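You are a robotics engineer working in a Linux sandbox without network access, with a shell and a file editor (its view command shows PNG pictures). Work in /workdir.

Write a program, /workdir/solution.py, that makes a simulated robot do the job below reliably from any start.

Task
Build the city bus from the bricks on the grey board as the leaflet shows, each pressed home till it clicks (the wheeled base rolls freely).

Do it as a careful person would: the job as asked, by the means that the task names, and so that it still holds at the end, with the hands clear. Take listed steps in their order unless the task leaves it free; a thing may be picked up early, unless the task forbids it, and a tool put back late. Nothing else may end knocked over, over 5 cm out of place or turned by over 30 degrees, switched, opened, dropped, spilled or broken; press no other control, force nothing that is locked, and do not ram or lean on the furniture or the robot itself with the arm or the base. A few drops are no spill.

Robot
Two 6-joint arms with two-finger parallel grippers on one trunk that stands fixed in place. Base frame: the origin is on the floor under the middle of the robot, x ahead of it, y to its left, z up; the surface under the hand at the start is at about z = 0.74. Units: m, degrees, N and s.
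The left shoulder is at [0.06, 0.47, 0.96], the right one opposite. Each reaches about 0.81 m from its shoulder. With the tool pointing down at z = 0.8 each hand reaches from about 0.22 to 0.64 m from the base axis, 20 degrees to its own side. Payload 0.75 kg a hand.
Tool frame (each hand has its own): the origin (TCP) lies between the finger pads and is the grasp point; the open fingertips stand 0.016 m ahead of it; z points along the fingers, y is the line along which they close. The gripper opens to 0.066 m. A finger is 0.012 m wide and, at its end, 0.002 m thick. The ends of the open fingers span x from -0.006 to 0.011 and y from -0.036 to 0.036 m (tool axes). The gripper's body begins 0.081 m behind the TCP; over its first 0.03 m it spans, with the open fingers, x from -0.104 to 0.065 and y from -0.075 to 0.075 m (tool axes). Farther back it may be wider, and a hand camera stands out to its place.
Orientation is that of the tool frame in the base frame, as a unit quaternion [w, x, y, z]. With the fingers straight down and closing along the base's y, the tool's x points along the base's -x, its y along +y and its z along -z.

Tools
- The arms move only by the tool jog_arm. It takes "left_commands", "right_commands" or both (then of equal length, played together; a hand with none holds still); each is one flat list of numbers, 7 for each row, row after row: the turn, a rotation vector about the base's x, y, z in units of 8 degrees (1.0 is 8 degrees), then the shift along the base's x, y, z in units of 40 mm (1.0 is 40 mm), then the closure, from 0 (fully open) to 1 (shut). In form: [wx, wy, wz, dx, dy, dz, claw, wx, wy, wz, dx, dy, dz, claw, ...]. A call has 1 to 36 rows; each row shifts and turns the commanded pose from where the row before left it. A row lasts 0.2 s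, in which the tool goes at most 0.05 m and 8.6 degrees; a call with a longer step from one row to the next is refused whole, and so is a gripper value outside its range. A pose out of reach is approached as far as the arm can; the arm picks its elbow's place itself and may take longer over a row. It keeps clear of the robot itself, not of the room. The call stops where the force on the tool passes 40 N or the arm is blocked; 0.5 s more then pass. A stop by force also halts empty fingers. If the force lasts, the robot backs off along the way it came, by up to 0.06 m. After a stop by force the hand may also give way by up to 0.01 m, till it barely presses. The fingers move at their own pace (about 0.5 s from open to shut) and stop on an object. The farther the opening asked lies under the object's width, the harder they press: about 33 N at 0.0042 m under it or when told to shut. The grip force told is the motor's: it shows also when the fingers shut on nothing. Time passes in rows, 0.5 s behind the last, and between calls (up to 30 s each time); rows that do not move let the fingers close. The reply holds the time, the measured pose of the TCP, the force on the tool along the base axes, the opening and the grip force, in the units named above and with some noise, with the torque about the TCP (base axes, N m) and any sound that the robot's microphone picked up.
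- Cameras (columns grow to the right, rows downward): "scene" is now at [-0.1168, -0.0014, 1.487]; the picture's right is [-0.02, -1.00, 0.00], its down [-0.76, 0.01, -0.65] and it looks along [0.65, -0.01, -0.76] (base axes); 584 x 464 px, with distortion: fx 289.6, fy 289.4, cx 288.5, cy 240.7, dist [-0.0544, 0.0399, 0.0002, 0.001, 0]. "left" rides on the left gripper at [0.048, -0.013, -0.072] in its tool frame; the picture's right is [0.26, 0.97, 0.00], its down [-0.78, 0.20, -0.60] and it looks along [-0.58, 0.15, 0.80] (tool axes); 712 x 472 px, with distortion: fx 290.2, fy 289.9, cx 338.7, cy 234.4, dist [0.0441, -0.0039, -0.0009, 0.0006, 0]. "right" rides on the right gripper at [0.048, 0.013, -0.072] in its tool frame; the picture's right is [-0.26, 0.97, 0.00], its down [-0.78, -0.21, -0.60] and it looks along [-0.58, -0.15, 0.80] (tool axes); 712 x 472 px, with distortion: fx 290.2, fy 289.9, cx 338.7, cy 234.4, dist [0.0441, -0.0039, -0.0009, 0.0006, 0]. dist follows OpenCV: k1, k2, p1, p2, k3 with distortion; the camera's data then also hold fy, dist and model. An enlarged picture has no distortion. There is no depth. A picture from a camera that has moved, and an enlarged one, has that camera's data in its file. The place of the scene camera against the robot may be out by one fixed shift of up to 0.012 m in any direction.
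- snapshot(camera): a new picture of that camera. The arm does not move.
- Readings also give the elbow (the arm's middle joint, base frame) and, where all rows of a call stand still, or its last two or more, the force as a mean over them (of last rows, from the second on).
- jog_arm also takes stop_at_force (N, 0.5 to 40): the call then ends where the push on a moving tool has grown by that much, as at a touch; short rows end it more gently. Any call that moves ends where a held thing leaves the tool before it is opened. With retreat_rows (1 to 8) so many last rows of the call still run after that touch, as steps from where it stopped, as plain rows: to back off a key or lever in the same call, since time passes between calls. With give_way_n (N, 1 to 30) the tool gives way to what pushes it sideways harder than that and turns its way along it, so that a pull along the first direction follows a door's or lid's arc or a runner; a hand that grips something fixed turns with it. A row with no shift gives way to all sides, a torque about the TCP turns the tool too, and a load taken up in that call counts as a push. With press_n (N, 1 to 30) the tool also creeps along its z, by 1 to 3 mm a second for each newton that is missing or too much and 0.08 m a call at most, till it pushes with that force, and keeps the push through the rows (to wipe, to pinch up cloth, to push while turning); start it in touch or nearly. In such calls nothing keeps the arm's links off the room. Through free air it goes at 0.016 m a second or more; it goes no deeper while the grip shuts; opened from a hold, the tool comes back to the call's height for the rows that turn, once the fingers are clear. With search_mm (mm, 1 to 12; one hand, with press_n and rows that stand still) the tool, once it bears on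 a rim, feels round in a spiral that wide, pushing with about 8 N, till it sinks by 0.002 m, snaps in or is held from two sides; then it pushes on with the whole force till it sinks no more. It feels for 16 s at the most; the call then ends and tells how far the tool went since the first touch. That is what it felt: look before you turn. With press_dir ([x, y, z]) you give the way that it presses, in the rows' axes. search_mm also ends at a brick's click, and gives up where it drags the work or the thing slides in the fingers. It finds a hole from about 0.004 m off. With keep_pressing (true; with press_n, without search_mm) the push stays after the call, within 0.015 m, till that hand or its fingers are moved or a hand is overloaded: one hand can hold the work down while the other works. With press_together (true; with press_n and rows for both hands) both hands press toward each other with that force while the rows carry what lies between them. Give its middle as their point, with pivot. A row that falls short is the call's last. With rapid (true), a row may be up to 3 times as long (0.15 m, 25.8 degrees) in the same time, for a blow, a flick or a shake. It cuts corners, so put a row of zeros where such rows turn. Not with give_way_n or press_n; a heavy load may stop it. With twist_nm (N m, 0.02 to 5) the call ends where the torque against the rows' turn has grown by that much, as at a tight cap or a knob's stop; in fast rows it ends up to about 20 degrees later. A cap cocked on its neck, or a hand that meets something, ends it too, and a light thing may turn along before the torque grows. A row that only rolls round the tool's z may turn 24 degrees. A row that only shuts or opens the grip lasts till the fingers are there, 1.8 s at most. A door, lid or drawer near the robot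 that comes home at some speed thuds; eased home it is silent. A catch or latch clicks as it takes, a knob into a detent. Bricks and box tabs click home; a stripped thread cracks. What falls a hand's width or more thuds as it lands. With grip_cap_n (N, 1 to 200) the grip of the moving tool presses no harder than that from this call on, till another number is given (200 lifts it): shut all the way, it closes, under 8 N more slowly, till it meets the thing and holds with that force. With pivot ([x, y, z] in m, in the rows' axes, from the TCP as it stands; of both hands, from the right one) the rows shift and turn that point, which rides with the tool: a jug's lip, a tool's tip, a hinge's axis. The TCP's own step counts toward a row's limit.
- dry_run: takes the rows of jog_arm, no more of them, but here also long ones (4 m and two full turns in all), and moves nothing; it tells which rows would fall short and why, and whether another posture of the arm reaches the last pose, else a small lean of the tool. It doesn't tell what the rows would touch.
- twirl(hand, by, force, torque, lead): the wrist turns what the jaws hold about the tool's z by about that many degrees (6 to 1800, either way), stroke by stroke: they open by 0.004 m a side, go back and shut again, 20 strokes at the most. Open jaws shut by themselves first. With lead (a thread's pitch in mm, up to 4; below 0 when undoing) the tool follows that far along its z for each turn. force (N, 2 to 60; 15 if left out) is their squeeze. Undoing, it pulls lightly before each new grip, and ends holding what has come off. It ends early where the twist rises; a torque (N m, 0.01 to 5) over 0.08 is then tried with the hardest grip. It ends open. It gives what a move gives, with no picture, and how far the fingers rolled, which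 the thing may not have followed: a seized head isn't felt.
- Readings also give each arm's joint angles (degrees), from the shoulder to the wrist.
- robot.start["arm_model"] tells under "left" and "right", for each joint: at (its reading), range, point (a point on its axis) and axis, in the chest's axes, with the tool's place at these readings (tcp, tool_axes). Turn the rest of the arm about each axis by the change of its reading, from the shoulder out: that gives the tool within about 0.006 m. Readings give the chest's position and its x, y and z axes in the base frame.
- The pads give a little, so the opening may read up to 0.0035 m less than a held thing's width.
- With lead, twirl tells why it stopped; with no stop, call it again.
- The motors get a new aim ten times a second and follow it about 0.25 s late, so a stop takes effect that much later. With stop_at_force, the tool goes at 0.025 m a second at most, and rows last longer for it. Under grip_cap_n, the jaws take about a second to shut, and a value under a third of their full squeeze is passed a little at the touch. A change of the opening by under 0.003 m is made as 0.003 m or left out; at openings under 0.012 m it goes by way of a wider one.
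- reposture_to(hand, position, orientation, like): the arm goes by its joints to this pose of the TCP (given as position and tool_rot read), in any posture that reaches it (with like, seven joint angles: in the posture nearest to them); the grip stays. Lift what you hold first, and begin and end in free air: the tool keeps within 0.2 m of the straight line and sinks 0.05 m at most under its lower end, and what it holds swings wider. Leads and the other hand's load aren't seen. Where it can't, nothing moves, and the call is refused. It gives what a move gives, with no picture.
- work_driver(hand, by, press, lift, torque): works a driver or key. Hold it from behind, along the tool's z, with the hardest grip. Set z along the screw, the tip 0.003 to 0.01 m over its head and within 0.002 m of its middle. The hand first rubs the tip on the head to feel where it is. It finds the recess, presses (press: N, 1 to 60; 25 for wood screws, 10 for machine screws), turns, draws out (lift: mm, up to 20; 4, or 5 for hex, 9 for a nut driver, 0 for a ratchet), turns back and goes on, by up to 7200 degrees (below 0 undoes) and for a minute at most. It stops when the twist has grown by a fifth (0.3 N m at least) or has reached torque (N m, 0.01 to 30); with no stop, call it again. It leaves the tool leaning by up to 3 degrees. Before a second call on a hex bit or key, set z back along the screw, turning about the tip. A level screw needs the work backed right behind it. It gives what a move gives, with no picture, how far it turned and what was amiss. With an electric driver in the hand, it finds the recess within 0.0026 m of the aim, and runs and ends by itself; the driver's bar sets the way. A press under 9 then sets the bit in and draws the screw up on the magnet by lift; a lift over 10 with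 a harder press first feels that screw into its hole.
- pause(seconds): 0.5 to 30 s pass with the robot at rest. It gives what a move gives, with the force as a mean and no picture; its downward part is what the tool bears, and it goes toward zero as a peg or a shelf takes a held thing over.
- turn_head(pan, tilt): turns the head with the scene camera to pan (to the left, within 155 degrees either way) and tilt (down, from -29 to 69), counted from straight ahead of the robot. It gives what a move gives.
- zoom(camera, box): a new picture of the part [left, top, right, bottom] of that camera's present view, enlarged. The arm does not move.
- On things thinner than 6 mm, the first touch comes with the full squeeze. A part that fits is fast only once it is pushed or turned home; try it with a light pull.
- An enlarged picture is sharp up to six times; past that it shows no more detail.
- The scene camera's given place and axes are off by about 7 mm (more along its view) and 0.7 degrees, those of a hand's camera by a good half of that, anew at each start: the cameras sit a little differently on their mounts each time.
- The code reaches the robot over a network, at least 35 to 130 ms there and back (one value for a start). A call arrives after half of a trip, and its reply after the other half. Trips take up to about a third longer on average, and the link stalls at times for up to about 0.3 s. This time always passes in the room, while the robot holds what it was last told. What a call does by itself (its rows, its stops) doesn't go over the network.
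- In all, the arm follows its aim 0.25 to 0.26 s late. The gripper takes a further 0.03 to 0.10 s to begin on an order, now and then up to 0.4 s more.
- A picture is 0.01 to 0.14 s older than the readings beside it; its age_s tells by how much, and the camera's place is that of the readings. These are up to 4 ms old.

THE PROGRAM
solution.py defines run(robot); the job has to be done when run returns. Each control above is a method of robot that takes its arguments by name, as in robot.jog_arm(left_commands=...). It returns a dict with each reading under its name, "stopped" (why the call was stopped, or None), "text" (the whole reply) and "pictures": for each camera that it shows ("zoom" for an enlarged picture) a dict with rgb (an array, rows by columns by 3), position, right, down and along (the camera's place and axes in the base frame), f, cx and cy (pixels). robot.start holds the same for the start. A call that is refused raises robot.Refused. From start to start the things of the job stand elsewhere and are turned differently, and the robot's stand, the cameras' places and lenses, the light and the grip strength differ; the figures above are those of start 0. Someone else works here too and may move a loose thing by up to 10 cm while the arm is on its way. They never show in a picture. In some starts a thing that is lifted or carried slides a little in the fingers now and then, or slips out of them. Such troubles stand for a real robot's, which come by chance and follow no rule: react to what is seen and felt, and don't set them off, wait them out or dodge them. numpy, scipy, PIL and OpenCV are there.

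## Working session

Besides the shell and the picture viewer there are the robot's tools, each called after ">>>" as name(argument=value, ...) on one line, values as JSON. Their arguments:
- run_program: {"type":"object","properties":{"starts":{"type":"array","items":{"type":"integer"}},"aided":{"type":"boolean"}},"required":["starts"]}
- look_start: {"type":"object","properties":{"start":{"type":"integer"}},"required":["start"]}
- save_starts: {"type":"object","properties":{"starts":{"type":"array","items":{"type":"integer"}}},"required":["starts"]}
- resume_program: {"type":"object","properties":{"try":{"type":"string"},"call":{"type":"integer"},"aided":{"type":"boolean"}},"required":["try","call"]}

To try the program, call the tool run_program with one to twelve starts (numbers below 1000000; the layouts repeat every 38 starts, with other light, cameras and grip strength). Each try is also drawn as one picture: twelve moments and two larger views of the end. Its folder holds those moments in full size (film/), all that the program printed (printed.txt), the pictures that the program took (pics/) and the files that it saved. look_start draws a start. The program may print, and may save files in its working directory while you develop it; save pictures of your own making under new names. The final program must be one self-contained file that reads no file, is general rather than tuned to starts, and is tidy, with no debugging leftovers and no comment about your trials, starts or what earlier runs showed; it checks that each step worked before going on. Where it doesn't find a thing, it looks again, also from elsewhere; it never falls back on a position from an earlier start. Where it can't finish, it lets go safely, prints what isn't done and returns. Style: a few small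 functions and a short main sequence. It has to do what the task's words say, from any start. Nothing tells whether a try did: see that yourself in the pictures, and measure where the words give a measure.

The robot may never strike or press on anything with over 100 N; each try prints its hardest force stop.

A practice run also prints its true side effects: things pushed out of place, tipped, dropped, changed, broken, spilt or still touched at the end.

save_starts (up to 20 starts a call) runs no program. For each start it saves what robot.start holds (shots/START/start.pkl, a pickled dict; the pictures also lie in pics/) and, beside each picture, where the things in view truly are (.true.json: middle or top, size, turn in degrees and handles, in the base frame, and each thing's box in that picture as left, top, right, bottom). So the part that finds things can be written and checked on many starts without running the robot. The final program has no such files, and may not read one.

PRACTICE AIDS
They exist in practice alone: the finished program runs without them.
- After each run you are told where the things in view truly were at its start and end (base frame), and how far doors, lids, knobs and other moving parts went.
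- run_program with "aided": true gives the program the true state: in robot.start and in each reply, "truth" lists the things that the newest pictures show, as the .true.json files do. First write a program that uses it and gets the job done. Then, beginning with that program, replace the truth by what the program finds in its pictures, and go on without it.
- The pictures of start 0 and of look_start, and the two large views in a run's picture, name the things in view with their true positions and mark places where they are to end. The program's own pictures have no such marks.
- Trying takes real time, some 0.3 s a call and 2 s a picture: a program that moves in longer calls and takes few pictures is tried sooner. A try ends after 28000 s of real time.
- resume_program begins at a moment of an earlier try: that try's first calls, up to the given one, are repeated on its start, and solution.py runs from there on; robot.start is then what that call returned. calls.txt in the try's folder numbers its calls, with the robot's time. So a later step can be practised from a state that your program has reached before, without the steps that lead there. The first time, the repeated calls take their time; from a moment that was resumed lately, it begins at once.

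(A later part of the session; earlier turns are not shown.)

```bash
cd /workdir; cat src/a_geom.py src/b_shapes.py src/c_view.py
```

```text
"""Builds the city bus of the leaflet, brick by brick, guided by the cameras.

Before every move the head's camera finds the pieces by fitting their edges. The right hand builds; the left one
brings over what lies out of its reach, and either stands up a piece that lies on its side. A hand's own camera
steers it onto a piece and the piece onto its studs, where it is pressed until the click is heard.
Lengths are in m, angles in degrees, forces in N; poses are 4x4 matrices.
"""
import copy
import itertools
from collections import Counter
from contextlib import contextmanager, suppress
from dataclasses import dataclass, field
from functools import partial
from operator import itemgetter

import cv2
import numpy as np
from numpy.linalg import inv, norm
from scipy.spatial import ConvexHull, KDTree
from scipy.spatial.transform import Rotation

X, Y, Z = np.eye(3)


class Setback(Exception):
    """A step did not go as planned."""
    weight = 1


class Lost(Setback):
    """A thing was looked for from all sides in vain."""
    weight = 7

    def __str__(self):
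        return f"{self.args[0]} is not in sight"


# ---------------------------------------------------------------- poses

def frame(shift=(0, 0, 0), turn=(0, 0, 0)):
    """A 4x4 pose from a shift (m) and a rotation vector (degrees)."""
    pose = np.eye(4)
    pose[:3, :3] = cv2.Rodrigues(np.radians(np.asarray(turn, float)))[0]
    pose[:3, 3] = shift
    return pose


def turn_of(pose):
    return Rotation.from_matrix(pose[:3, :3]).as_rotvec(degrees=True)


def carry(pose, points):
    return np.asarray(points) @ pose[:3, :3].T + pose[:3, 3]


def gap(start, end):
    """The shift and the turn, in the outer axes, that lead from one pose to another."""
    return end[:3, 3] - start[:3, 3], turn_of(end[:3, :3] @ start[:3, :3].T)


def moved(pose, shift=(0, 0, 0), turn=(0, 0, 0), about=None):
    """A pose turned about a point (its origin by default) and shifted, in the outer axes."""
    about = pose[:3, 3] if about is None else np.asarray(about)
    return frame(about + shift, turn) @ frame(-about) @ pose


def unit(vectors):
    return vectors / np.maximum(norm(vectors, axis=-1, keepdims=True), 1e-12)


def lattice(*ranges):
    return np.array(list(itertools.product(*ranges)))


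QUARTER_TURNS = [frame(turn=turn) for turn in Rotation.create_group("O").as_rotvec(degrees=True)]


def uppermost(pose):
    """The one of a pose's own six directions that points up most."""
    return max(QUARTER_TURNS, key=lambda turn: pose[2] @ turn[:, 2])[:3, 2].round()


def levelled(pose):
    return moved(pose, turn=np.degrees(np.cross(pose[:3, :3] @ uppermost(pose), Z)))


# ---------------------------------------------------------------- shapes

PITCH, BRICK, PLATE, PLAY = 0.016, 0.0192, 0.0064, 0.0002
STUD_HEIGHT, STUD_RADIUS, STUD_BORE = 0.0042, 0.0047, 0.0029
DECK, AXLE = 0.032, 0.065  # the top of the wheeled base without its studs, and half the way between its axles
SPACING = 0.0015  # between the samples of an edge


def segment(start, end):
    """Samples (point, tangent) along a straight edge."""
    start, end = np.asarray(start, float), np.asarray(end, float)
    count = max(2, round(norm(end - start) / SPACING))
    points = start + np.outer((np.arange(count) + 0.5) / count, end - start)
    return np.stack([points, np.tile(unit(end - start), (count, 1))], 1)


def outline(corners):
    return np.concatenate([segment(a, b) for a, b in zip(corners, np.roll(corners, -1, 0))])


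def circle(centre, radius, count, first=X, second=Y):
    angle = (np.arange(count)[:, None] + 0.5) * 2 * np.pi / count
    outward = np.cos(angle) * first + np.sin(angle) * second
    return np.stack([centre + radius * outward, np.cos(angle) * second - np.sin(angle) * first], 1)


class Shape:
    """Edges to look for in a picture, and convex bodies (face planes, a ball round each) that can hide them."""

    def __init__(self, edges=(), planes=(), balls=()):
        self.edges = np.concatenate([np.empty((0, 2, 3)), *edges])
        self.planes, self.balls = np.reshape(planes, (-1, 10, 4)), np.reshape(balls, (-1, 4))
        self.points = self.edges[:, 0]

    def __add__(self, other):
        return Shape([self.edges, other.edges], np.r_[self.planes, other.planes], np.r_[self.balls, other.balls])

    def at(self, pose):
        edges = np.stack([carry(pose, self.points), self.edges[:, 1] @ pose[:3, :3].T], 1)
        return Shape([edges], self.planes @ inv(pose), np.c_[carry(pose, self.balls[:, :3]), self.balls[:, 3]])

    def box(self):
        """Middle and size."""
        return (self.points.min(0) + self.points.max(0)) / 2, np.ptp(self.points, axis=0)

    def hides(self, eye, points):
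        """Which points lie behind one of the bodies, or all but graze it, seen from the eye."""
        centres = self.balls[:, :3] - eye
        passes = (centres ** 2).sum(1) - (unit(points - eye) @ centres.T) ** 2
        point, body = np.nonzero(passes < self.balls[:, 3] ** 2)
        height = (self.planes[body, :, :3] @ points[point, :, None])[..., 0] + self.planes[body, :, 3] + 0.0001
        rise = (self.planes @ (*eye, 1))[body] - height - 0.05 * norm(points[point] - eye, axis=1)[:, None]
        enters, leaves = np.where(rise < 0, -height / rise, 0).max(1), np.where(rise > 0, -height / rise, 1).min(1)
        return np.bincount(point[enters < leaves], minlength=len(points)) > 0


def solid(edges, corners):
    planes = np.unique(ConvexHull(corners).equations.round(6), axis=0)
    centre = corners.mean(0)
    return Shape(edges, np.resize(planes, (10, 4)), [*centre, norm(corners - centre, axis=1).max()])


def prism(profile, length):
    """A (y, z) profile drawn out along x."""
    near, far = (np.array([(side * length / 2, y, z) for y, z in profile]) for side in (-1, 1))
    edges = [outline(near), outline(far)] + [segment(a, b) for a, b in zip(near, far)]
    return solid(edges, np.vstack([near, far]))


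def block(columns, rows, top, bottom=0.0):
    half = rows * PITCH / 2 - PLAY
    return prism([(-half, bottom), (half, bottom), (half, top), (-half, top)], columns * PITCH - 2 * PLAY)


def stud_places(columns, rows):
    return PITCH * (lattice(range(columns), range(rows), [0]) - ((columns - 1) / 2, (rows - 1) / 2, 0))


def studs(columns, rows, level, aside=0.0):
    top = STUD_HEIGHT * Z
    rings = [circle(top, STUD_RADIUS, 16), circle(top, STUD_BORE, 14), circle(0 * Z, STUD_RADIUS, 12)]
    corners = np.vstack([circle(end, STUD_RADIUS, 8)[:, 0] for end in (top, -0.001 * Z)])
    stud = solid(rings, corners)
    return sum((stud.at(frame(place + (0, aside, level))) for place in stud_places(columns, rows)), Shape())


def hollow(columns, rows):
    """The inner rim of an underside and the posts in it."""
    rim = (stud_places(columns, rows).max(0) + STUD_RADIUS) * [(1, 1, 0), (1, -1, 0), (-1, -1, 0), (-1, 1, 0)]
    radius = PITCH / 2 * np.sqrt(min(rows, 2)) - STUD_RADIUS
    return Shape([outline(rim)] + [circle(place, radius, 18) for place in stud_places(columns - 1, max(rows - 1, 1))])


def brick_shape(columns, rows, height):
    return block(columns, rows, height) + studs(columns, rows, height) + hollow(columns, rows)


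def window_shape():
    opening = [(-0.0265, 0.0065), (0.0265, 0.0065), (0.0265, 0.0325), (-0.0265, 0.0325)]
    faces = [outline([(x, side * (PITCH / 2 - PLAY), z) for x, z in opening]) for side in (-1, 1)]
    return brick_shape(4, 1, 2 * BRICK) + Shape(faces)


def slope_shape():
    half = PITCH - PLAY
    profile = [(-half, 0), (half, 0), (half, BRICK), (0, BRICK), (-half, 0.0064)]
    return prism(profile, 4 * PITCH - 2 * PLAY) + studs(4, 1, BRICK, PITCH / 2) + hollow(4, 2)


def base_shape():
    hubs = (-0.0065 * Y, 0.0065 * Y)
    corners = np.vstack([circle(hub, 0.014, 8, X, Z)[:, 0] for hub in hubs])
    wheel = solid([circle(hub, 0.014, 40, X, Z) for hub in hubs], corners)
    wheels = (wheel.at(frame(place)) for place in lattice((-AXLE, AXLE), (-0.040, 0.040), [0.014]))
    return sum(wheels, block(10, 4, DECK, BRICK) + studs(10, 4, DECK))


def on_fingers(points, width):
    """Points given in mm on one finger, in the tool's frame, for both fingers."""
    return [(np.array(points) / 1000 + Y * width / 2) * (1, side, 1) for side in (-1, 1)]


def finger_shape(width):
    """The edges of the fingers that the hand's camera sees."""
    rims = [((8.0, 0, 16.5), (-1.66, 0, 16.45)), ((-1.66, 0, 16.45), (-14.8, 3.62, -20)),
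            ((7.93, 1.9, 17.13), (13.0, 12.64, -8))]
    return Shape([segment(*ends) for rim in rims for ends in on_fingers(rim, width)])


def finger_hulls(width):
    """Corners of convex bodies round the two blades and the two knuckles."""
    blade = [(9.2, -0.6, 17.5), (9.2, 2.6, 17.5), (-2.4, -0.6, 17.5), (-2.4, 2.6, 17.5),
             (21.5, 5, -45), (21.5, 29, -45), (-25, 5, -45), (-25, 20, -45)]
    knuckle = [(30, 5, -47), (30, 26, -47), (34, 5, -58), (34, 28, -58), (15, 5, -38), (15, 28, -38),
               (-27, 5, -45), (-27, 5, -66), (-27, 28, -66), (33, 5, -66), (33, 28, -66)]
    return on_fingers(blade, width) + on_fingers(knuckle, width)


# ---------------------------------------------------------------- the leaflet

@dataclass(eq=False)
class Kind:
    """A sort of piece, with the turns that leave it looking the same, the push (N) that it bears in the fingers,
    and the height over its seat below which it has caught the studs."""
    colour: str
    name: str
    shape: Shape
    turns: tuple = (0, 180)
    wheeled: bool = False
    bears: int = 30
    caught: float = 0.0043

    def __str__(self):
        return f"the {self.colour} {self.name}"

    def handle(self):
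        """Middle and size of the box that the fingers take."""
        return (block(10, 4, DECK, BRICK) if self.wheeled else self.shape).box()


@dataclass(eq=False)
class Thing:
    kind: Kind
    pose: np.ndarray

    def body(self):
        return self.kind.shape.at(self.pose)

    def middle(self):
        return carry(self.pose, self.kind.shape.box()[0])


HUES = {"red": 0, "yellow": 23, "blue": 110}
BASE = Kind("black", "wheeled base", base_shape(), wheeled=True)
BEAM = Kind("blue", "1x8 brick", brick_shape(8, 1, BRICK))
BONNET = Kind("red", "sloped brick", slope_shape(), (0,))
SIDE_WINDOW = Kind("yellow", "window", window_shape(), bears=22, caught=0.0035)
END_WINDOW = Kind("white", "window", window_shape(), bears=22, caught=0.0035)
ROOF = Kind("red", "4x4 plate", brick_shape(4, 4, PLATE), (0, 90, 180, 270), bears=22)
SIGN = Kind("yellow", "1x2 brick", brick_shape(2, 1, BRICK), bears=22, caught=0.0035)


def slot(kind, ahead, left, above_deck, turn=0):
    """A piece in its place on the base, so many studs from the middle."""
    return Thing(kind, frame((ahead * PITCH, left * PITCH, DECK + above_deck), turn * Z))


LEAFLET = [slot(BEAM, -1, 1.5, 0), slot(BEAM, -1, -1.5, 0),
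           slot(BONNET, 4, 0, 0, 90),
           slot(SIDE_WINDOW, -1, 1.5, BRICK), slot(SIDE_WINDOW, -1, -1.5, BRICK),
           slot(END_WINDOW, 2.5, 0, BRICK, 90), slot(END_WINDOW, -4.5, 0, BRICK, 90),
           slot(ROOF, -3, 0, 3 * BRICK), slot(ROOF, 1, 0, 3 * BRICK),
           slot(SIGN, 2.5, 0, 3 * BRICK + PLATE, 90)]


def bodies(things):
    return sum((thing.body() for thing in things), Shape())


# The bus as it stands after no step, one step, two steps and so on.
BUSES = [BASE] + [Kind("black", "wheeled base", BASE.shape + bodies(LEAFLET[:step + 1]), (0,), True)
                  for step in range(len(LEAFLET))]


def parts(thing):
    """The single pieces that a thing consists of."""
    if not thing.kind.wheeled:
        return [thing]
    steps = LEAFLET[:BUSES.index(thing.kind)]
    return [Thing(BASE, thing.pose)] + [Thing(step.kind, thing.pose @ step.pose) for step in steps]


def box_corners(middle, size):
    return middle + size * lattice(*[(-0.5, 0.5)] * 3)


def box_of(thing, margin=0.0):
    """A box as its pose and its half sizes."""
    middle, size = thing.kind.shape.box()
    return thing.pose @ frame(middle), size / 2 + margin


def handle_of(thing, margin=0.0):
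    middle, size = thing.kind.handle()
    return thing.pose @ frame(middle), size / 2 + margin


def clearances(poses, points, boxes):
    """For each box and each pose, how near to the box the points come that ride with the pose."""
    points = np.c_[points, np.ones(len(points))].T.astype(np.float32)
    return np.array([(abs((inv(box) @ poses)[:, :3].astype(np.float32) @ points) - np.reshape(half, (-1, 1)))
                     .max(1).min(1) for box, half in boxes]).reshape(len(boxes), len(poses))


# ---------------------------------------------------------------- pictures

def sample(image, pixels):
    """Bilinear values of an image at an array (a, b, 2) of pixels."""
    return cv2.remap(image, pixels.astype(np.float32), None, cv2.INTER_LINEAR)


def tints(rgb):
    """Hue, saturation and the brightness against that of the picture's lighter parts."""
    hue, vivid, light = cv2.split(cv2.cvtColor(rgb, cv2.COLOR_RGB2HSV).astype(np.float32))
    return hue, vivid, light / np.percentile(light, 70)


def hue_gap(hue, colour):
    return abs((hue - HUES[colour] + 90) % 180 - 90)


def widened(mask, pixels):
    return cv2.dilate(np.uint8(mask), np.ones((3, 3)), iterations=pixels) > 0


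@dataclass(order=True)
class Fit:
    """A shape's pose in a picture: merit weighs all the evidence, score is the share of edges found."""
    merit: float
    score: float
    pose: np.ndarray = field(compare=False)


class View:
    """An enlarged picture, its camera's pose and the edges in it."""

    def __init__(self, reply, camera=None):
        picture = reply["pictures"]["zoom"]
        self.rgb, self.focal = picture["rgb"], picture["f"]
        self.middle = np.array([picture["cx"], picture["cy"]])
        self.camera = self.told(picture) if camera is None else camera
        self.covered = np.zeros(self.rgb.shape[:2], np.uint8)
        tones = cv2.GaussianBlur(np.sqrt(self.rgb.astype(np.float32) + 6), (0, 0), 0.8)
        across, down = (cv2.Scharr(tones, -1, *order) / 32 for order in ((1, 0), (0, 1)))
        self.edges = np.dstack([(across ** 2 - down ** 2).sum(2), 2 * (across * down).sum(2)])
        self.edges /= max(12 * np.median(norm(self.edges, axis=2)), 0.002)

    @staticmethod
    def told(picture):
        camera = frame(picture["position"])
        axes = np.transpose([picture[name] for name in ("right", "down", "along")])
        camera[:3, :3] = Rotation.from_matrix(axes).as_matrix()
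        return camera

    def project(self, points):
        local = carry(inv(self.camera), points)
        return self.focal * local[..., :2] / np.maximum(local[..., 2:], 0.002) + self.middle

    def ground(self, pixels, level):
        """The points at a given height that some pixels show."""
        flat = (np.asarray(pixels, float) - self.middle) / self.focal
        rays = flat @ self.camera[:3, :2].T + self.camera[:3, 2]
        return self.camera[:3, 3] + rays * (level - self.camera[2, 3]) / rays[..., 2:]

    def lowered(self, pose, point, level):
        """A pose slid along the line of sight until one of its points is at a level."""
        return moved(pose, self.ground(self.project(point), level) - point)

    def within(self, mask):
        """This view with only the edges in a mask."""
        part = copy.copy(self)
        part.edges = self.edges * cv2.blur(np.float32(mask), (3, 3))[..., None]
        return part

    def favouring(self, colour):
        """This view without the edges that only things of other colours make; pale ones may be glare and stay."""
        hue, vivid, light = tints(self.rgb)
        if colour in HUES:
            own = (hue_gap(hue, colour) < 12) & (vivid > 70) & (light > 0.1)
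        else:
            own = (vivid < 110) & (light > 0.3) | (colour == "black")
        other = ~own & ((vivid > 70) | (light < 0.4))
        own, other = (cv2.medianBlur(np.uint8(mask), 3) for mask in (own, other))
        return self.within(widened(own, 1) | ~widened(other, 3))

    def paint(self, mask, points, value):
        """Fills the outline of some points in a mask."""
        return cv2.fillConvexPoly(mask, cv2.convexHull(self.project(points).round().astype(np.int32)), value)

    def shows(self, pixels):
        return sample(1 - self.covered, pixels[:, None])[:, 0] > 0

    def visible(self, shape, pose, others=Shape()):
        """The edge samples of a shape that this picture should show."""
        eye, points = self.camera[:3, 3], carry(pose, shape.points)
        seen = self.shows(self.project(points))
        seen[seen] = ~(shape.at(pose) + others).hides(eye, points[seen])
        return shape.edges[seen]

    def trace(self, edges, pose):
        """Points in space, their pixels and the edges' normals in the picture."""
        points = carry(pose, edges[:, 0])
        pixels = self.project(points)
        along = unit(self.project(points + 1e-4 * edges[:, 1] @ pose[:3, :3].T) - pixels)
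        return points, pixels, along[:, ::-1] * (1, -1)

    @staticmethod
    def response(edges, pixels, normals):
        """How strongly edges with these normals show at an array (edge, trial, 2) of pixels."""
        doubled = np.stack([normals[:, 0] ** 2 - normals[:, 1] ** 2, 2 * normals.prod(1)], 1)
        return (sample(edges, pixels) @ doubled[:, :, None].astype(np.float32))[..., 0]

    def judge(self, edges, pose):
        """How well the picture shows edges right at the samples; samples that fall together count as one."""
        _, pixels, normals = self.trace(edges, pose)
        steps = np.array([-0.5, 0, 0.5, -2.5, 2.5])
        profile = self.response(self.edges, pixels[:, None] + steps[:, None] * normals[:, None], normals).clip(0)
        at, beside = profile[:, :3].max(1), profile[:, 3:].max(1)
        support = at / (at + 1 + 0.5 * beside)
        crowd = np.exp(-KDTree(pixels).query(pixels, 8)[0] ** 2 / 2.5).sum(1)
        return Fit(np.sum((support - 0.35) / crowd), support.mean(), pose)

    def refine(self, shape, start, others=Shape(), blurs=(4, 2.5, 1.5, 1), degrees=4):
        """Pulls a shape onto the picture's edges; it is free by about a centimetre and so many degrees."""
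        pose, stiffness = start, np.diag(np.repeat([0.01, degrees], 3) ** -2.0)
        for blur in blurs:
            edges = self.visible(shape, pose, others)
            if len(edges) < 20:
                return Fit(-np.inf, 0.0, start)
            for _ in range(5):
                slopes, offsets, weights = self.pulls(edges, pose, blur)
                drift = inv(start) @ pose
                push = slopes.T @ (weights * offsets) - stiffness @ np.r_[drift[:3, 3], turn_of(drift)]
                step = np.linalg.solve(slopes.T @ (weights[:, None] * slopes) + stiffness, push)
                pose = pose @ frame(step[:3], step[3:])
        return self.judge(edges, pose)

    def pulls(self, edges, pose, blur):
        """Per edge sample: pixels moved per change of pose, way to the nearest edge, and trust."""
        points, pixels, normals = self.trace(edges, pose)
        steps = np.arange(-3 * blur, 3 * blur + 0.1, 0.5)
        profile = self.response(self.edges, pixels[:, None] + steps[:, None] * normals[:, None], normals).clip(0)
        before, here, after = profile[:, :-2], profile[:, 1:-1], profile[:, 2:]
        places = steps[1:-1] + 0.25 * ((after - before) / (2 * here - before - after + 1e-9)).clip(-1, 1)
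        odds = np.where((here > before) & (here >= after), here / np.sqrt(1 + here), 0)
        odds = odds * np.exp(-0.5 * (places / blur) ** 2)
        total = odds.sum(1)
        local = np.concatenate([np.broadcast_to(np.eye(3), (len(edges), 3, 3)),
                                np.radians(np.cross(np.eye(3), edges[:, :1]))], 1)
        nudged = self.project(points[:, None] + 1e-5 * local @ pose[:3, :3].T) - pixels[:, None]
        slopes = (nudged * normals[:, None]).sum(2) / 1e-5
        return slopes, (odds * places).sum(1) / (total + 1e-9), total / (total + 1) / (8 * blur ** 2)

    def search(self, shape, poses, reach, others=Shape(), keep=4, blur=2.0):
        """The best matches when each pose is slid across the picture by up to reach (m)."""
        soft = cv2.GaussianBlur(self.edges / (1 + norm(self.edges, axis=2, keepdims=True)), (0, 0), blur)
        found = []
        for pose in poses:
            edges = self.visible(shape, pose, others)
            if len(edges) < 20:
                continue
            points, pixels, normals = self.trace(edges[::1 + len(edges) // 300], pose)
            metres = carry(inv(self.camera), points)[:, 2].mean() / self.focal
            count = np.clip(np.ceil(reach / metres / blur), 1, 85)
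            steps = np.arange(-count, count + 1) * blur
            slides = np.dstack(np.meshgrid(steps, steps))
            scores = self.response(soft, pixels[:, None] + slides.reshape(-1, 2), normals)
            scores = scores.mean(0).reshape(len(steps), -1)
            for peak in zip(*np.nonzero(scores >= cv2.dilate(scores, np.ones((5, 5))))):
                found.append((scores[peak], pose, self.camera[:3, :2] @ slides[peak] * metres))
        found.sort(key=lambda match: -match[0])
        return [moved(pose, shift) for _, pose, shift in found[:keep]]

    def find(self, shape, poses, reach, others=Shape(), keep=4):
        """The best fit near some poses, tried against its look-alikes: slightly rolled, or a stud further on."""
        def weigh(fit):
            fit.merit -= 15 * norm((np.array(poses) - fit.pose) @ (*top, 1), axis=1).min() / reach
            return fit

        top = shape.points[:, 2].max() * Z
        trials = self.search(shape, poses, reach, others, keep) + poses[:1]
        best = max(weigh(self.refine(shape, trial, others)) for trial in trials)
        hops = [moved(np.eye(4), turn=angle * axis, about=top) for angle in (-7, -3, 3, 7) for axis in (X, Y)]
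        hops += [frame(step * axis) for step in (-PITCH, PITCH) for axis in (X, Y)]
        for _ in range(4):
            rival = max(weigh(self.refine(shape, best.pose @ hop, others, (2, 1))) for hop in hops)
            if rival.merit <= best.merit + 2:
                break
            best = rival
        return best
```

```bash
cd /workdir; cat src/d_arm.py src/e_survey.py; cat tmp/off.py tmp/t51.py
```

```text
# ---------------------------------------------------------------- arms

OPEN, EMPTY = 0.066, 0.005  # widths of the gripper
TIP = np.array([0.0033, 0, 0.0165])  # between the fingertips, in the tool's frame
DOWN = np.diag([-1.0, 1, -1, 1])
# By joint, from waist to wrist: its range, how much it shuns the ends (a stretched elbow turns friction into a large
# false force), its pace, and the lead that it needs against weight and friction.
LOWEST = np.array([-100, -150, 20, -110, 8, -170])
HIGHEST = np.array([100, -10, 160, 110, 122, 170])
SHYNESS = np.array([10, 10, 50, 10, 10, 10])
ROWS_PER_DEGREE = np.array([0.3, 0.3, 0.2, 0.15, 0.15, 0.15])
SAG = np.array([0, -1.25, -0.35, 0, 0, 0])
FRICTION = np.array([0.15, 0.9, 0.34, 0.18, 0.21, 0.1])
BODY_FRONT, BODY_TOP = 0.175, 0.92
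GRIPPER_CORNERS = lattice((-0.104, 0.065), (-0.075, 0.075), [-0.078], [1]).T
STIFFNESS = 300.0  # of a joint, N m per radian
TOUCH = 10.0  # more upward force than friction alone makes
SURE, UNSURE = 0.022, 0.05  # how far off a hand's pose may be, with and without a recent sighting
WHOLE = (0, 0, np.inf, np.inf)


class Link:
    """Calls the robot's controls and keeps count, by ear, of the bricks that sit home."""

    def __init__(self, robot):
        self.robot, self.start, self.clicks = robot, robot.start, 0

    def call(self, control, **arguments):
        try:
            reply = getattr(self.robot, control)(**arguments)
        except self.robot.Refused as refusal:
            raise Setback(f"{control} was refused: {refusal}") from None
        heard = str(reply.get("heard"))
        self.clicks += heard.count("click") - heard.count("pop")
        return reply

    def zoom(self, camera, box=WHOLE, pose=None):
        size = self.start["pictures"][camera]["rgb"].shape[1::-1]
        return View(self.call("zoom", camera=camera, box=np.minimum(box, size + size).tolist()), pose)


class Arm:
    """One arm. Its poses are true ones: the readings, corrected by what its camera has seen."""

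    def __init__(self, link, side):
        self.link, self.side, self.reply = link, side, link.start
        model = link.start["arm_model"][side]
        joints = np.vstack([np.array(model["point"])[1::2], model["tcp"]]) + link.start["chest position"]
        self.shoulder, self.links = joints[0], norm(np.diff(joints, axis=0), axis=1)
        self.home = frame(self.shoulder + (0.29, 0, 0.04)) @ DOWN
        self.aim, self.claw, self.load = self.reading(), 0.0, None
        self.mount, self.mishaps = inv(self.aim) @ View.told(link.start["pictures"][side]), []
        self.forget()

    def forget(self):
        """Drops the corrections that the arm has learnt."""
        self.offset, self.twist, self.doubt = np.zeros(3), np.zeros(3), UNSURE
        self.sag, self.friction = SAG, FRICTION

    def reading(self):
        pose = frame(self.reply[self.side + "_position"])
        pose[:3, :3] = Rotation.from_quat(np.roll(self.reply[self.side + "_tool_rot"], -1)).as_matrix()
        return pose

    def bearings(self, points):
        """The axes outward, round the shoulder and up."""
        outward = unit((points - self.shoulder) * (1, 1, 0))
        return np.stack([outward, np.cross(Z, outward), Z + 0 * outward], -1)

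    def corrected(self, poses, sign=1):
        """The true poses for some readings or, with a sign of -1, the readings for true poses."""
        axes, poses = self.bearings(poses[..., :3, 3] + min(sign, 0) * self.offset), poses.copy()
        poses[..., :3, :3] = axes @ frame(turn=sign * self.twist)[:3, :3] @ axes.swapaxes(-1, -2) @ poses[..., :3, :3]
        poses[..., :3, 3] += sign * self.offset
        return poses

    def pose(self):
        return self.corrected(self.reading())

    def width(self):
        return self.reply[self.side + "_width"]

    def touches(self):
        return self.reply[self.side + "_wrist_force"][2] > TOUCH

    def angles(self, poses):
        """Waist, shoulder, elbow and three wrist angles for one pose of the tool, or for many."""
        poses = self.corrected(poses, -1)
        upper, fore, hand = self.links
        x, y, z = (poses[..., :3, 3] - hand * poses[..., :3, 2] - self.shoulder).T
        bend = np.arccos(np.clip((x * x + y * y + z * z - upper ** 2 - fore ** 2) / (2 * upper * fore), -1, 1))
        dip = -np.arctan2(z, np.hypot(x, y)) - np.arctan2(fore * np.sin(bend), upper + fore * np.cos(bend))
        waist, slope = np.arctan2(y, x), dip + bend
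        along = np.array([np.cos(slope) * np.cos(waist), np.cos(slope) * np.sin(waist), -np.sin(slope)])
        aside = np.array([-np.sin(waist), np.cos(waist), 0 * waist])
        back, across, ahead = poses[..., :3, :3].T
        return np.degrees([waist, dip, bend,
                           np.arctan2(sum(aside * ahead), sum(np.cross(aside, along, axis=0) * ahead)),
                           np.arccos(sum(along * ahead).clip(-1, 1)),
                           np.arctan2(sum(along * across), -sum(along * back))]).T

    def place(self, angles):
        """The reading that belongs to some angles."""
        pose = frame(self.shoulder)
        for axis, angle, length in zip((Z, Y, Y, X, Y, X), angles, (0, *self.links[:2], 0, 0, self.links[2])):
            pose = pose @ frame(turn=axis * angle) @ frame(length * X)
        return pose @ frame(turn=90 * Y)

    def strain(self, poses):
        """Grows as poses near the joints' limits or the robot's own body."""
        angles, corners = self.angles(poses), self.corrected(poses, -1) @ GRIPPER_CORNERS
        room = np.maximum(corners[..., 0, :] - BODY_FRONT, corners[..., 2, :] - BODY_TOP).min(-1)
        cramp = 50 * np.exp(-room / 0.005)
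        return cramp + (SHYNESS / np.maximum([angles - LOWEST, HIGHEST - angles], 1e-3)).sum((0, -1))

    def between(self, start, end, parts):
        """Readings on the way from some angles to others: the tool goes straight and turns as the joints do."""
        poses = np.array([self.place(start + part * (end - start)) for part in parts])
        poses[:, :3, 3] = np.outer(1 - parts, self.place(start)[:3, 3]) + np.outer(parts, self.place(end)[:3, 3])
        return poses

    def rows_to(self, aim):
        shift, turn = gap(self.aim, aim)
        count = int(max(norm(shift) / 0.048, norm(turn) / 8.4)) + 1
        shift, turn = np.round(shift / count, 4), turn / count
        self.aim = moved(self.aim, count * shift, count * turn)
        return [[*(turn / 8), *(shift / 0.04), self.claw]] * count

    def play(self, aims):
        rows = [row for aim in [*aims, aims[-1]] for row in self.rows_to(aim)]
        for first in range(0, len(rows), 36):
            commands = np.ravel(rows[first:first + 36]).tolist()
            self.reply = self.link.call("jog_arm", **{self.side + "_commands": commands})
            if self.reply["stopped"]:
                self.aim = self.place(self.angles(self.pose()) + 0.7 * SAG)
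                raise Setback(f"the {self.side} arm was stopped: {self.reply['stopped']}")

    def go(self, *poses, learn=True):
        """Moves through poses, leading each joint by its sag and friction, which it learns in free air."""
        aims, goal = [], self.angles(self.pose())
        for pose in poses:
            start, goal = goal, self.angles(pose)
            way = np.clip((goal - start) / 0.06, -1, 1)
            lead, count = self.sag + way * self.friction, int(norm((goal - start) * ROWS_PER_DEGREE)) + 3
            parts = np.sin(np.arange(1, count + 1) * np.pi / 2 / count) ** 2
            aims += list(self.between(start + lead, goal + lead, parts))
        self.play(aims)
        if norm(gap(self.pose(), poses[-1])[0]) > 0.035:
            raise Setback(f"the {self.side} arm falls short of its aim")
        if learn:
            self.learn(goal - self.angles(self.pose()), way)

    def learn(self, short, way):
        """Corrects the leads, within narrow bounds, by how far the joints that moved fell short."""
        if self.touches():
            raise Setback(f"the {self.side} hand came down on something")
        lesson = (np.clip(short, -1, 1) - 0.6 * np.clip(short, -0.2, 0.2)) * (abs(way) == 1)
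        friction = np.clip(self.friction + 0.3 * lesson * way, 0.9 * FRICTION - 0.04, 1.1 * FRICTION + 0.06)
        self.sag = np.clip(self.sag + 0.95 * lesson - (friction - self.friction) * way, SAG - 1, SAG + 1)
        self.friction = friction

    def come(self, pose, way=0.012 * Z, learn=True):
        """Comes down to a pose out of a slight lean, so that every joint arrives from a known side."""
        self.go(moved(pose, way, self.bearings(pose[:3, 3]) @ (-0.9, 0.4, 0.9)), pose, learn=learn)

    def push(self, force):
        """Bears straight down where the tool stands; no force lets the joints go slack."""
        angles = self.angles(self.pose())
        levers = [self.place(angles)[2, 3] - self.place(angles + step)[2, 3] for step in np.eye(6)] / np.radians(1)
        lead = np.degrees(force * levers / STIFFNESS) + self.friction * np.clip(force * levers, -1, 1)
        self.play([self.place(angles + self.sag + lead)])

    def grip(self, width):
        self.claw = 1 - width / OPEN
        self.play([self.aim])

    def park(self):
        """Settles out of the head's view; this also gives the commanded pose a known value."""
        self.reply = self.link.call("reposture_to", hand=self.side, position=self.home[:3, 3].tolist(),
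                                    orientation=[0, 0, 1, 0], like=self.reply[self.side + "_joint angles"])
        self.aim = self.home

    def anchor(self, seen, true, trust):
        """Corrects the readings by a thing's known pose; of the turn that it shows, only a share is trusted."""
        relative = inv(self.pose()) @ seen
        self.twist += trust * (gap(seen, true)[1] @ self.bearings(true[:3, 3]))
        self.offset += gap(self.pose() @ relative, true)[0]

    def held(self):
        return [Thing(piece.kind, self.pose() @ piece.pose) for piece in [self.load] if piece]

    def look(self, box=WHOLE):
        view = self.link.zoom(self.side, box, self.pose() @ self.mount)
        for hull in finger_hulls(self.width()):
            view.paint(view.covered, carry(self.pose(), hull), 1)
        return view

    def calibrate(self):
        """Finds how the camera sits on the hand, from where it sees the open fingers."""
        view = self.link.zoom(self.side, [160, 80, 540, 332], self.mount)
        fingers = finger_shape(self.width())
        trials = view.search(fingers, [frame(depth * Z) for depth in np.arange(-0.012, 0.013, 0.001)], 0.014)
        best = max(view.refine(fingers, trial, degrees=0.3) for trial in trials)
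        self.mount = inv(best.pose) @ self.mount


# ---------------------------------------------------------------- looking over the table

TABLE, BOARD_HEIGHT = 0.74, 0.006
BOARD = Kind("grey", "board", prism([(-0.38, -BOARD_HEIGHT), (0.38, -BOARD_HEIGHT), (0.38, 0), (-0.38, 0)], 0.31))
FOUND = 0.55  # the score from which a fit counts
BY_FIT = itemgetter(0)


def colour_mask(view, colour, things=()):
    """Where a colour shows. White stands out against some things, but on a white table by its corners alone."""
    hue, vivid, light = tints(cv2.blur(view.rgb, (3, 3)))
    if colour in HUES:
        mask = (hue_gap(hue, colour) < 9) & (vivid > 150) & (light > 0.15)
    elif colour == "black":
        mask = (light < 0.3) & (vivid < 150)
    else:
        coloured, backed = (vivid >= 80) | (cv2.blur(light, (5, 5)) <= 0.4), 0 * view.covered
        for part in itertools.chain(*map(parts, things)):
            view.paint(backed, carry(part.pose, box_corners(*part.kind.handle())), 1)
        mask = (cv2.cornerMinEigenVal(light, 5) > 0.0002) & ~widened(coloured, 3) | ~widened(coloured | 1 - backed, 2)
    return cv2.morphologyEx(np.uint8(mask), cv2.MORPH_CLOSE, np.ones((11, 11)))


def resting_poses(kind, point):
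    """For each side that a piece may lie on and each quarter that it may face, poses with its middle at a point."""
    sides = [0 * X, 90 * X, 90 * Y, 180 * X] + [-90 * X, -90 * Y, 141 * X] * (kind is BONNET)
    return [[frame(point, yaw * Z) @ frame(turn=side) @ frame(-kind.handle()[0]) for yaw in range(first, first + 90, 6)]
            for side in sides[:1 if kind.wheeled else None]
            for first in range(0, 360 // (1 if side.sum() % 180 else len(kind.turns)), 90)]


def leaning_poses(kind, point):
    """Poses turned any way with a piece's middle at a point, in groups of similar ones."""
    tilts = np.array([frame(turn=turn) for turn in lattice(*[np.arange(-40.5, 45, 18)] * 3)])
    return [list(frame(point) @ turn @ tilts @ frame(-kind.handle()[0])) for turn in QUARTER_TURNS]


def half_turns(kind, pose):
    """The poses that fill nearly the same room as a given one."""
    middle = carry(pose, kind.handle()[0] - STUD_HEIGHT / 2 * Z)
    return [moved(pose, turn=180 * axis, about=middle) for axis in pose[:3, :3].T if not kind.wheeled]


class Gaze:
    """A camera that stands still for a while; look(box) takes its pictures."""

    def __init__(self, look):
        self.look, self.whole = look, look()

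    def at(self, point, span):
        """An enlarged picture, about span metres wide, around a point."""
        whole, size = self.whole, np.array(self.whole.rgb.shape[1::-1])
        half = min(whole.focal * span / abs(carry(inv(whole.camera), point)[2]) / size[0], 1) * size / 2
        middle = np.clip(whole.project(point), half, size - half)
        return self.look(np.r_[middle - half, middle + half].round().tolist())


class Table:
    """What lies where, and how many steps of the leaflet are done."""

    def __init__(self, link):
        self.link, self.head, self.board = link, None, None
        self.things, self.steps, self.detours = [], 0, Counter()

    def find_board(self):
        """Finds the board and, by its known height, corrects the place of the head's camera."""
        places = lattice(np.arange(0.36, 0.62, 0.02), np.arange(-0.2, 0.21, 0.04), [TABLE], range(-6, 7, 2))
        top = Shape([BOARD.shape.edges[BOARD.shape.points[:, 2] == 0][::4]])
        for pan in (0, -8, 8):
            self.link.call("turn_head", pan=pan, tilt=52)
            view = self.link.zoom("scene")
            fit = view.find(top, [frame(place[:3], place[3] * Z) for place in places], 0.025, keep=30)
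            if fit.score > FOUND:
                self.board = Thing(BOARD, view.lowered(levelled(fit.pose), fit.pose[:3, 3], TABLE + BOARD_HEIGHT))
                camera = moved(view.camera, gap(fit.pose, self.board.pose)[0])
                self.head = Gaze(partial(self.link.zoom, "scene", pose=camera))
                return
        raise Lost(BOARD)

    def inside_board(self, points):
        """How far within the board's edge some points lie."""
        return (BOARD.shape.box()[1] / 2 - abs(carry(inv(self.board.pose), points)))[..., :2].min(-1)

    def bus(self):
        for thing in self.things:
            if thing.kind.wheeled:
                return thing
        raise Lost(BASE)

    def count(self, steps):
        self.steps += steps
        self.bus().kind = BUSES[self.steps]

    def besides(self, thing):
        return [other for other in self.things if other is not thing]

    def missing(self):
        kinds = [BUSES[self.steps]] + [step.kind for step in LEAFLET[self.steps:]]
        return list((Counter(kinds) - Counter(thing.kind for thing in self.things)).elements())

    def perches(self, view, pose, points):
        """The poses along the line of sight in which some points would lie on top of the bus."""
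        way = np.array([view.lowered(pose, carry(pose, points.mean(0)), TABLE + height)
                        for height in np.arange(0.17, 0.03, -0.001)])
        for bus in [thing for thing in self.things if thing.kind.wheeled]:
            touches = clearances(way, points, [box_of(part) for part in parts(bus)]).min(0) < 0
            balances = clearances(way, [points.mean(0)], [handle_of(bus, Z + 0.006)])[0] < 0
            yield from way[touches & balances & ~np.roll(touches, 1)]

    def settled(self, view, kind, pose):
        """A fitted piece, slid along the line of sight to where it rests on the board, the table or the bus."""
        inside = self.inside_board(carry(pose, kind.shape.points))
        if norm(gap(pose, levelled(pose))[1]) < (3 if inside.min() < 0 < inside.max() else 8):
            pose = levelled(pose)
        points = carry(pose, kind.shape.points)
        lowest = points[points[:, 2] < points[:, 2].min() + 0.001].mean(0)
        foot = view.ground(view.project(lowest), TABLE + BOARD_HEIGHT)
        rests = [view.lowered(pose, lowest, TABLE + BOARD_HEIGHT * (self.inside_board(foot) > 0)),
                 *self.perches(view, pose, kind.shape.points)]
        return Thing(kind, min(rests, key=lambda rest: norm(gap(pose, rest)[0])))

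    def explained(self, view, colour):
        """What the known things take up in a picture; of the bus, only its pieces of a colour, bar the roof."""
        mask = 0 * view.covered
        for thing in sorted(self.things, key=lambda thing: not thing.kind.wheeled):
            for part in parts(thing):
                if (counts := part is thing or part.kind.colour == colour) or part.kind is ROOF:
                    view.paint(mask, part.body().points, int(counts))
        return widened(mask, 3)

    def patches(self, views, colour):
        """The middles and radii of patches of a colour that no known thing explains, largest first."""
        found = []
        for side, view in views.items():
            strip = lattice(self.board.pose[0, 3] + np.array([-0.23, 0.23]), (side - 0.24, side + 0.24), [TABLE])
            mask = colour_mask(view, colour, self.things) & view.paint(0 * view.covered, strip, 1) & ~view.covered
            _, _, stats, middles = cv2.connectedComponentsWithStats(mask & ~self.explained(view, colour))
            for (_, _, width, height, area), point in zip(stats[1:], view.ground(middles[1:], TABLE + 0.02)):
                metres = norm(point - view.camera[:3, 3]) / view.focal
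                if area * metres ** 2 > 0.008 ** 2 and abs(point[1] - side) < 0.16:
                    weight = area * np.exp(min(self.inside_board(point), 0) / 0.05)
                    found.append((weight, point, max(width, height) * metres / 2))
        return [patch[1:] for patch in sorted(found, key=lambda patch: -patch[0])]

    def recognise(self, view, guesses, reach):
        """Notes the piece that fits best, of some guesses (kind, poses); the leaflet's print must not pass."""
        colour, others = guesses[0][0].colour, bodies(self.things)
        view.covered |= self.explained(view, colour)
        part = view.within(widened(colour_mask(view, colour), 12)) if colour in HUES else view
        matches = sorted(((part.refine(kind.shape, trial, others), kind) for kind, poses in guesses
                          for trial in part.search(kind.shape, poses, reach, others, 3) or poses[:1]), key=BY_FIT)
        matches += [(part.refine(kind.shape, trial, others), kind)
                    for fit, kind in matches[-6:] for trial in half_turns(kind, fit.pose)]
        matches.sort(key=BY_FIT)
        fit, kind = max(((part.find(kind.shape, [fit.pose], UNSURE, others, 0), kind) for fit, kind in matches[-3:]),
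                        key=BY_FIT)
        thing = self.settled(view, kind, fit.pose)
        past_board = thing.middle()[0] > self.board.body().points[:, 0].max()
        enough = FOUND + 0.15 * past_board - 0.08 * (kind in BUSES[1:])
        rests = norm(gap(fit.pose, thing.pose)[0]) < 0.06
        if found := rests and fit.score > enough and fit.merit > 0.025 * len(kind.shape.points):
            self.things.append(thing)
        return found

    def inspect(self, gaze, kinds, point, radius):
        """Tries some kinds on a patch: lying on the table or the bus and, seen by a hand, also leaning on a thing."""
        spot, ways = frame(point), [resting_poses]
        if gaze is not self.head and any(norm((point - thing.middle())[:2]) < 0.12 for thing in self.things):
            view, ways = gaze.at(point, 0.45), [resting_poses, leaning_poses]
            spots = [view.lowered(spot, point, TABLE + height) for height in (0.025, 0.06, 0.095)]
        else:
            view = gaze.at(point, 0.28)
            spots = [spot, *self.perches(view, spot, 0.008 * lattice(*[range(-3, 4)] * 2, (-1, 1)))]
        guesses = [(kind, poses) for kind, spot, way in itertools.product(kinds, spots, ways)
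                   for poses in way(kind, spot[:3, 3])]
        return self.recognise(view, guesses, np.clip(0.6 * radius, 0.025, 0.05))

    def survey(self, gaze, doubted=()):
        """Finds the missing pieces: the doubted ones first where they last lay, then all by their colours."""
        ahead, middle, _ = self.board.pose[:3, 3]
        views = {side: gaze.at((ahead, side, TABLE), 0.56) for side in middle + np.arange(-0.45, 0.5, 0.3)}
        self.things = [thing for thing in self.things if thing not in doubted]
        for thing in sorted(doubted, key=lambda thing: thing.pose[0, 3]):
            view = views[min(views, key=lambda side: abs(side - thing.pose[1, 3]))]
            fit = view.refine(thing.kind.shape, thing.pose, bodies(self.things), [1])
            if fit.score > FOUND and not thing.kind.wheeled:
                self.things.append(thing)
            else:
                ways = [[thing.pose]] + resting_poses(thing.kind, thing.middle()) * (not thing.kind.wheeled)
                self.recognise(gaze.at(thing.middle(), 0.28), [(thing.kind, poses) for poses in ways], 0.025)
        for colour in ("black", "blue", "red", "yellow", "white"):
            passed = 0
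            while kinds := {kind for kind in self.missing() if kind.colour == colour}:
                patches = self.patches(views, colour)[passed:8]
                if not patches:
                    break
                passed += not self.inspect(gaze, kinds, *patches[0])


# offline hand views of clean runs
exec(open('dev.py').read())
def raw(run,n):
    d=json.load(open(f'runs/{run}/pics/%03d_zoom.json'%n)); return {'pictures':{'zoom':dict(d,rgb=cv2.imread(f'runs/{run}/pics/%03d_zoom.png'%n)[:,:,::-1].copy())}}
def hand(run,side='right'):
    class L:
        start=pickle.load(open('shots/0/start.pkl','rb')); n=2 if side=='right' else 4
        def zoom(s,c,box=None,pose=None): return View(raw(run,s.n),pose)
    a=Arm(L(),side); a.told=a.mount; a.calibrate(); a.run=run; return a
def at(a,n,w):
    a.link.n=n; P=View.told(raw(a.run,n)['pictures']['zoom'])@inv(a.told); a.reading=lambda:P; a.width=lambda:w
def wide(view,kind,pose,others=Shape()): return view.find(kind.shape,[moved(pose,r*Z,y*Z) for r,y in lattice((0,-.012,.012),(0,-4,4))],.05,others)
exec(open('tmp/off.py').read())
a=hand('028_start31'); bus=frame((.508,-.288,.746),92*Z); ims=[]
g=[g for g in onward_grips(BEAM,Z)]; a.load=Thing(BEAM,inv(g[0].pose))
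for n in (82,84,86,89,91,94,98,100,102,104,108,118,121,131,134,141,144,151,154,160,164,170,174,180):
    at(a,n,.0148); v=look_past_load(a); f=wide(v,BASE,bus) if n==82 else v.find(BASE.shape,[bus],.01); d=inv(bus)@f.pose; bus=f.pose
    p=a.held()[0]; s=min((bus@LEAFLET[0].pose@frame(turn=t*Z) for t in(0,180)),key=lambda s:norm(gap(s,p.pose)[1]))
    print(n,'%.2f'%f.score,mm(d),'misfit',mm(inv(s)@p.pose),'hold',mm(a.load.pose@g[0].pose))
a.load=None
for n in (184,194,220,222,224,428):
    at(a,n,.03*(n==184)); v=a.look(); f=wide(v,BUSES[1],bus); bus=f.pose; p=Thing(BEAM,bus@LEAFLET[0].pose)
    u=v.find(BASE.shape,[bus],.01,p.body()); q=v.favouring('blue').find(BEAM.shape,[p.pose],.008,BASE.shape.at(u.pose))
    print(n,'%.2f base %.2f beam %.2f'%(f.score,u.score,q.score),mm(inv(u.pose@LEAFLET[0].pose)@q.pose)); ims.append(draw(v,BUSES[1].shape,bus))
grid(ims[1:5],2,w=900)
```

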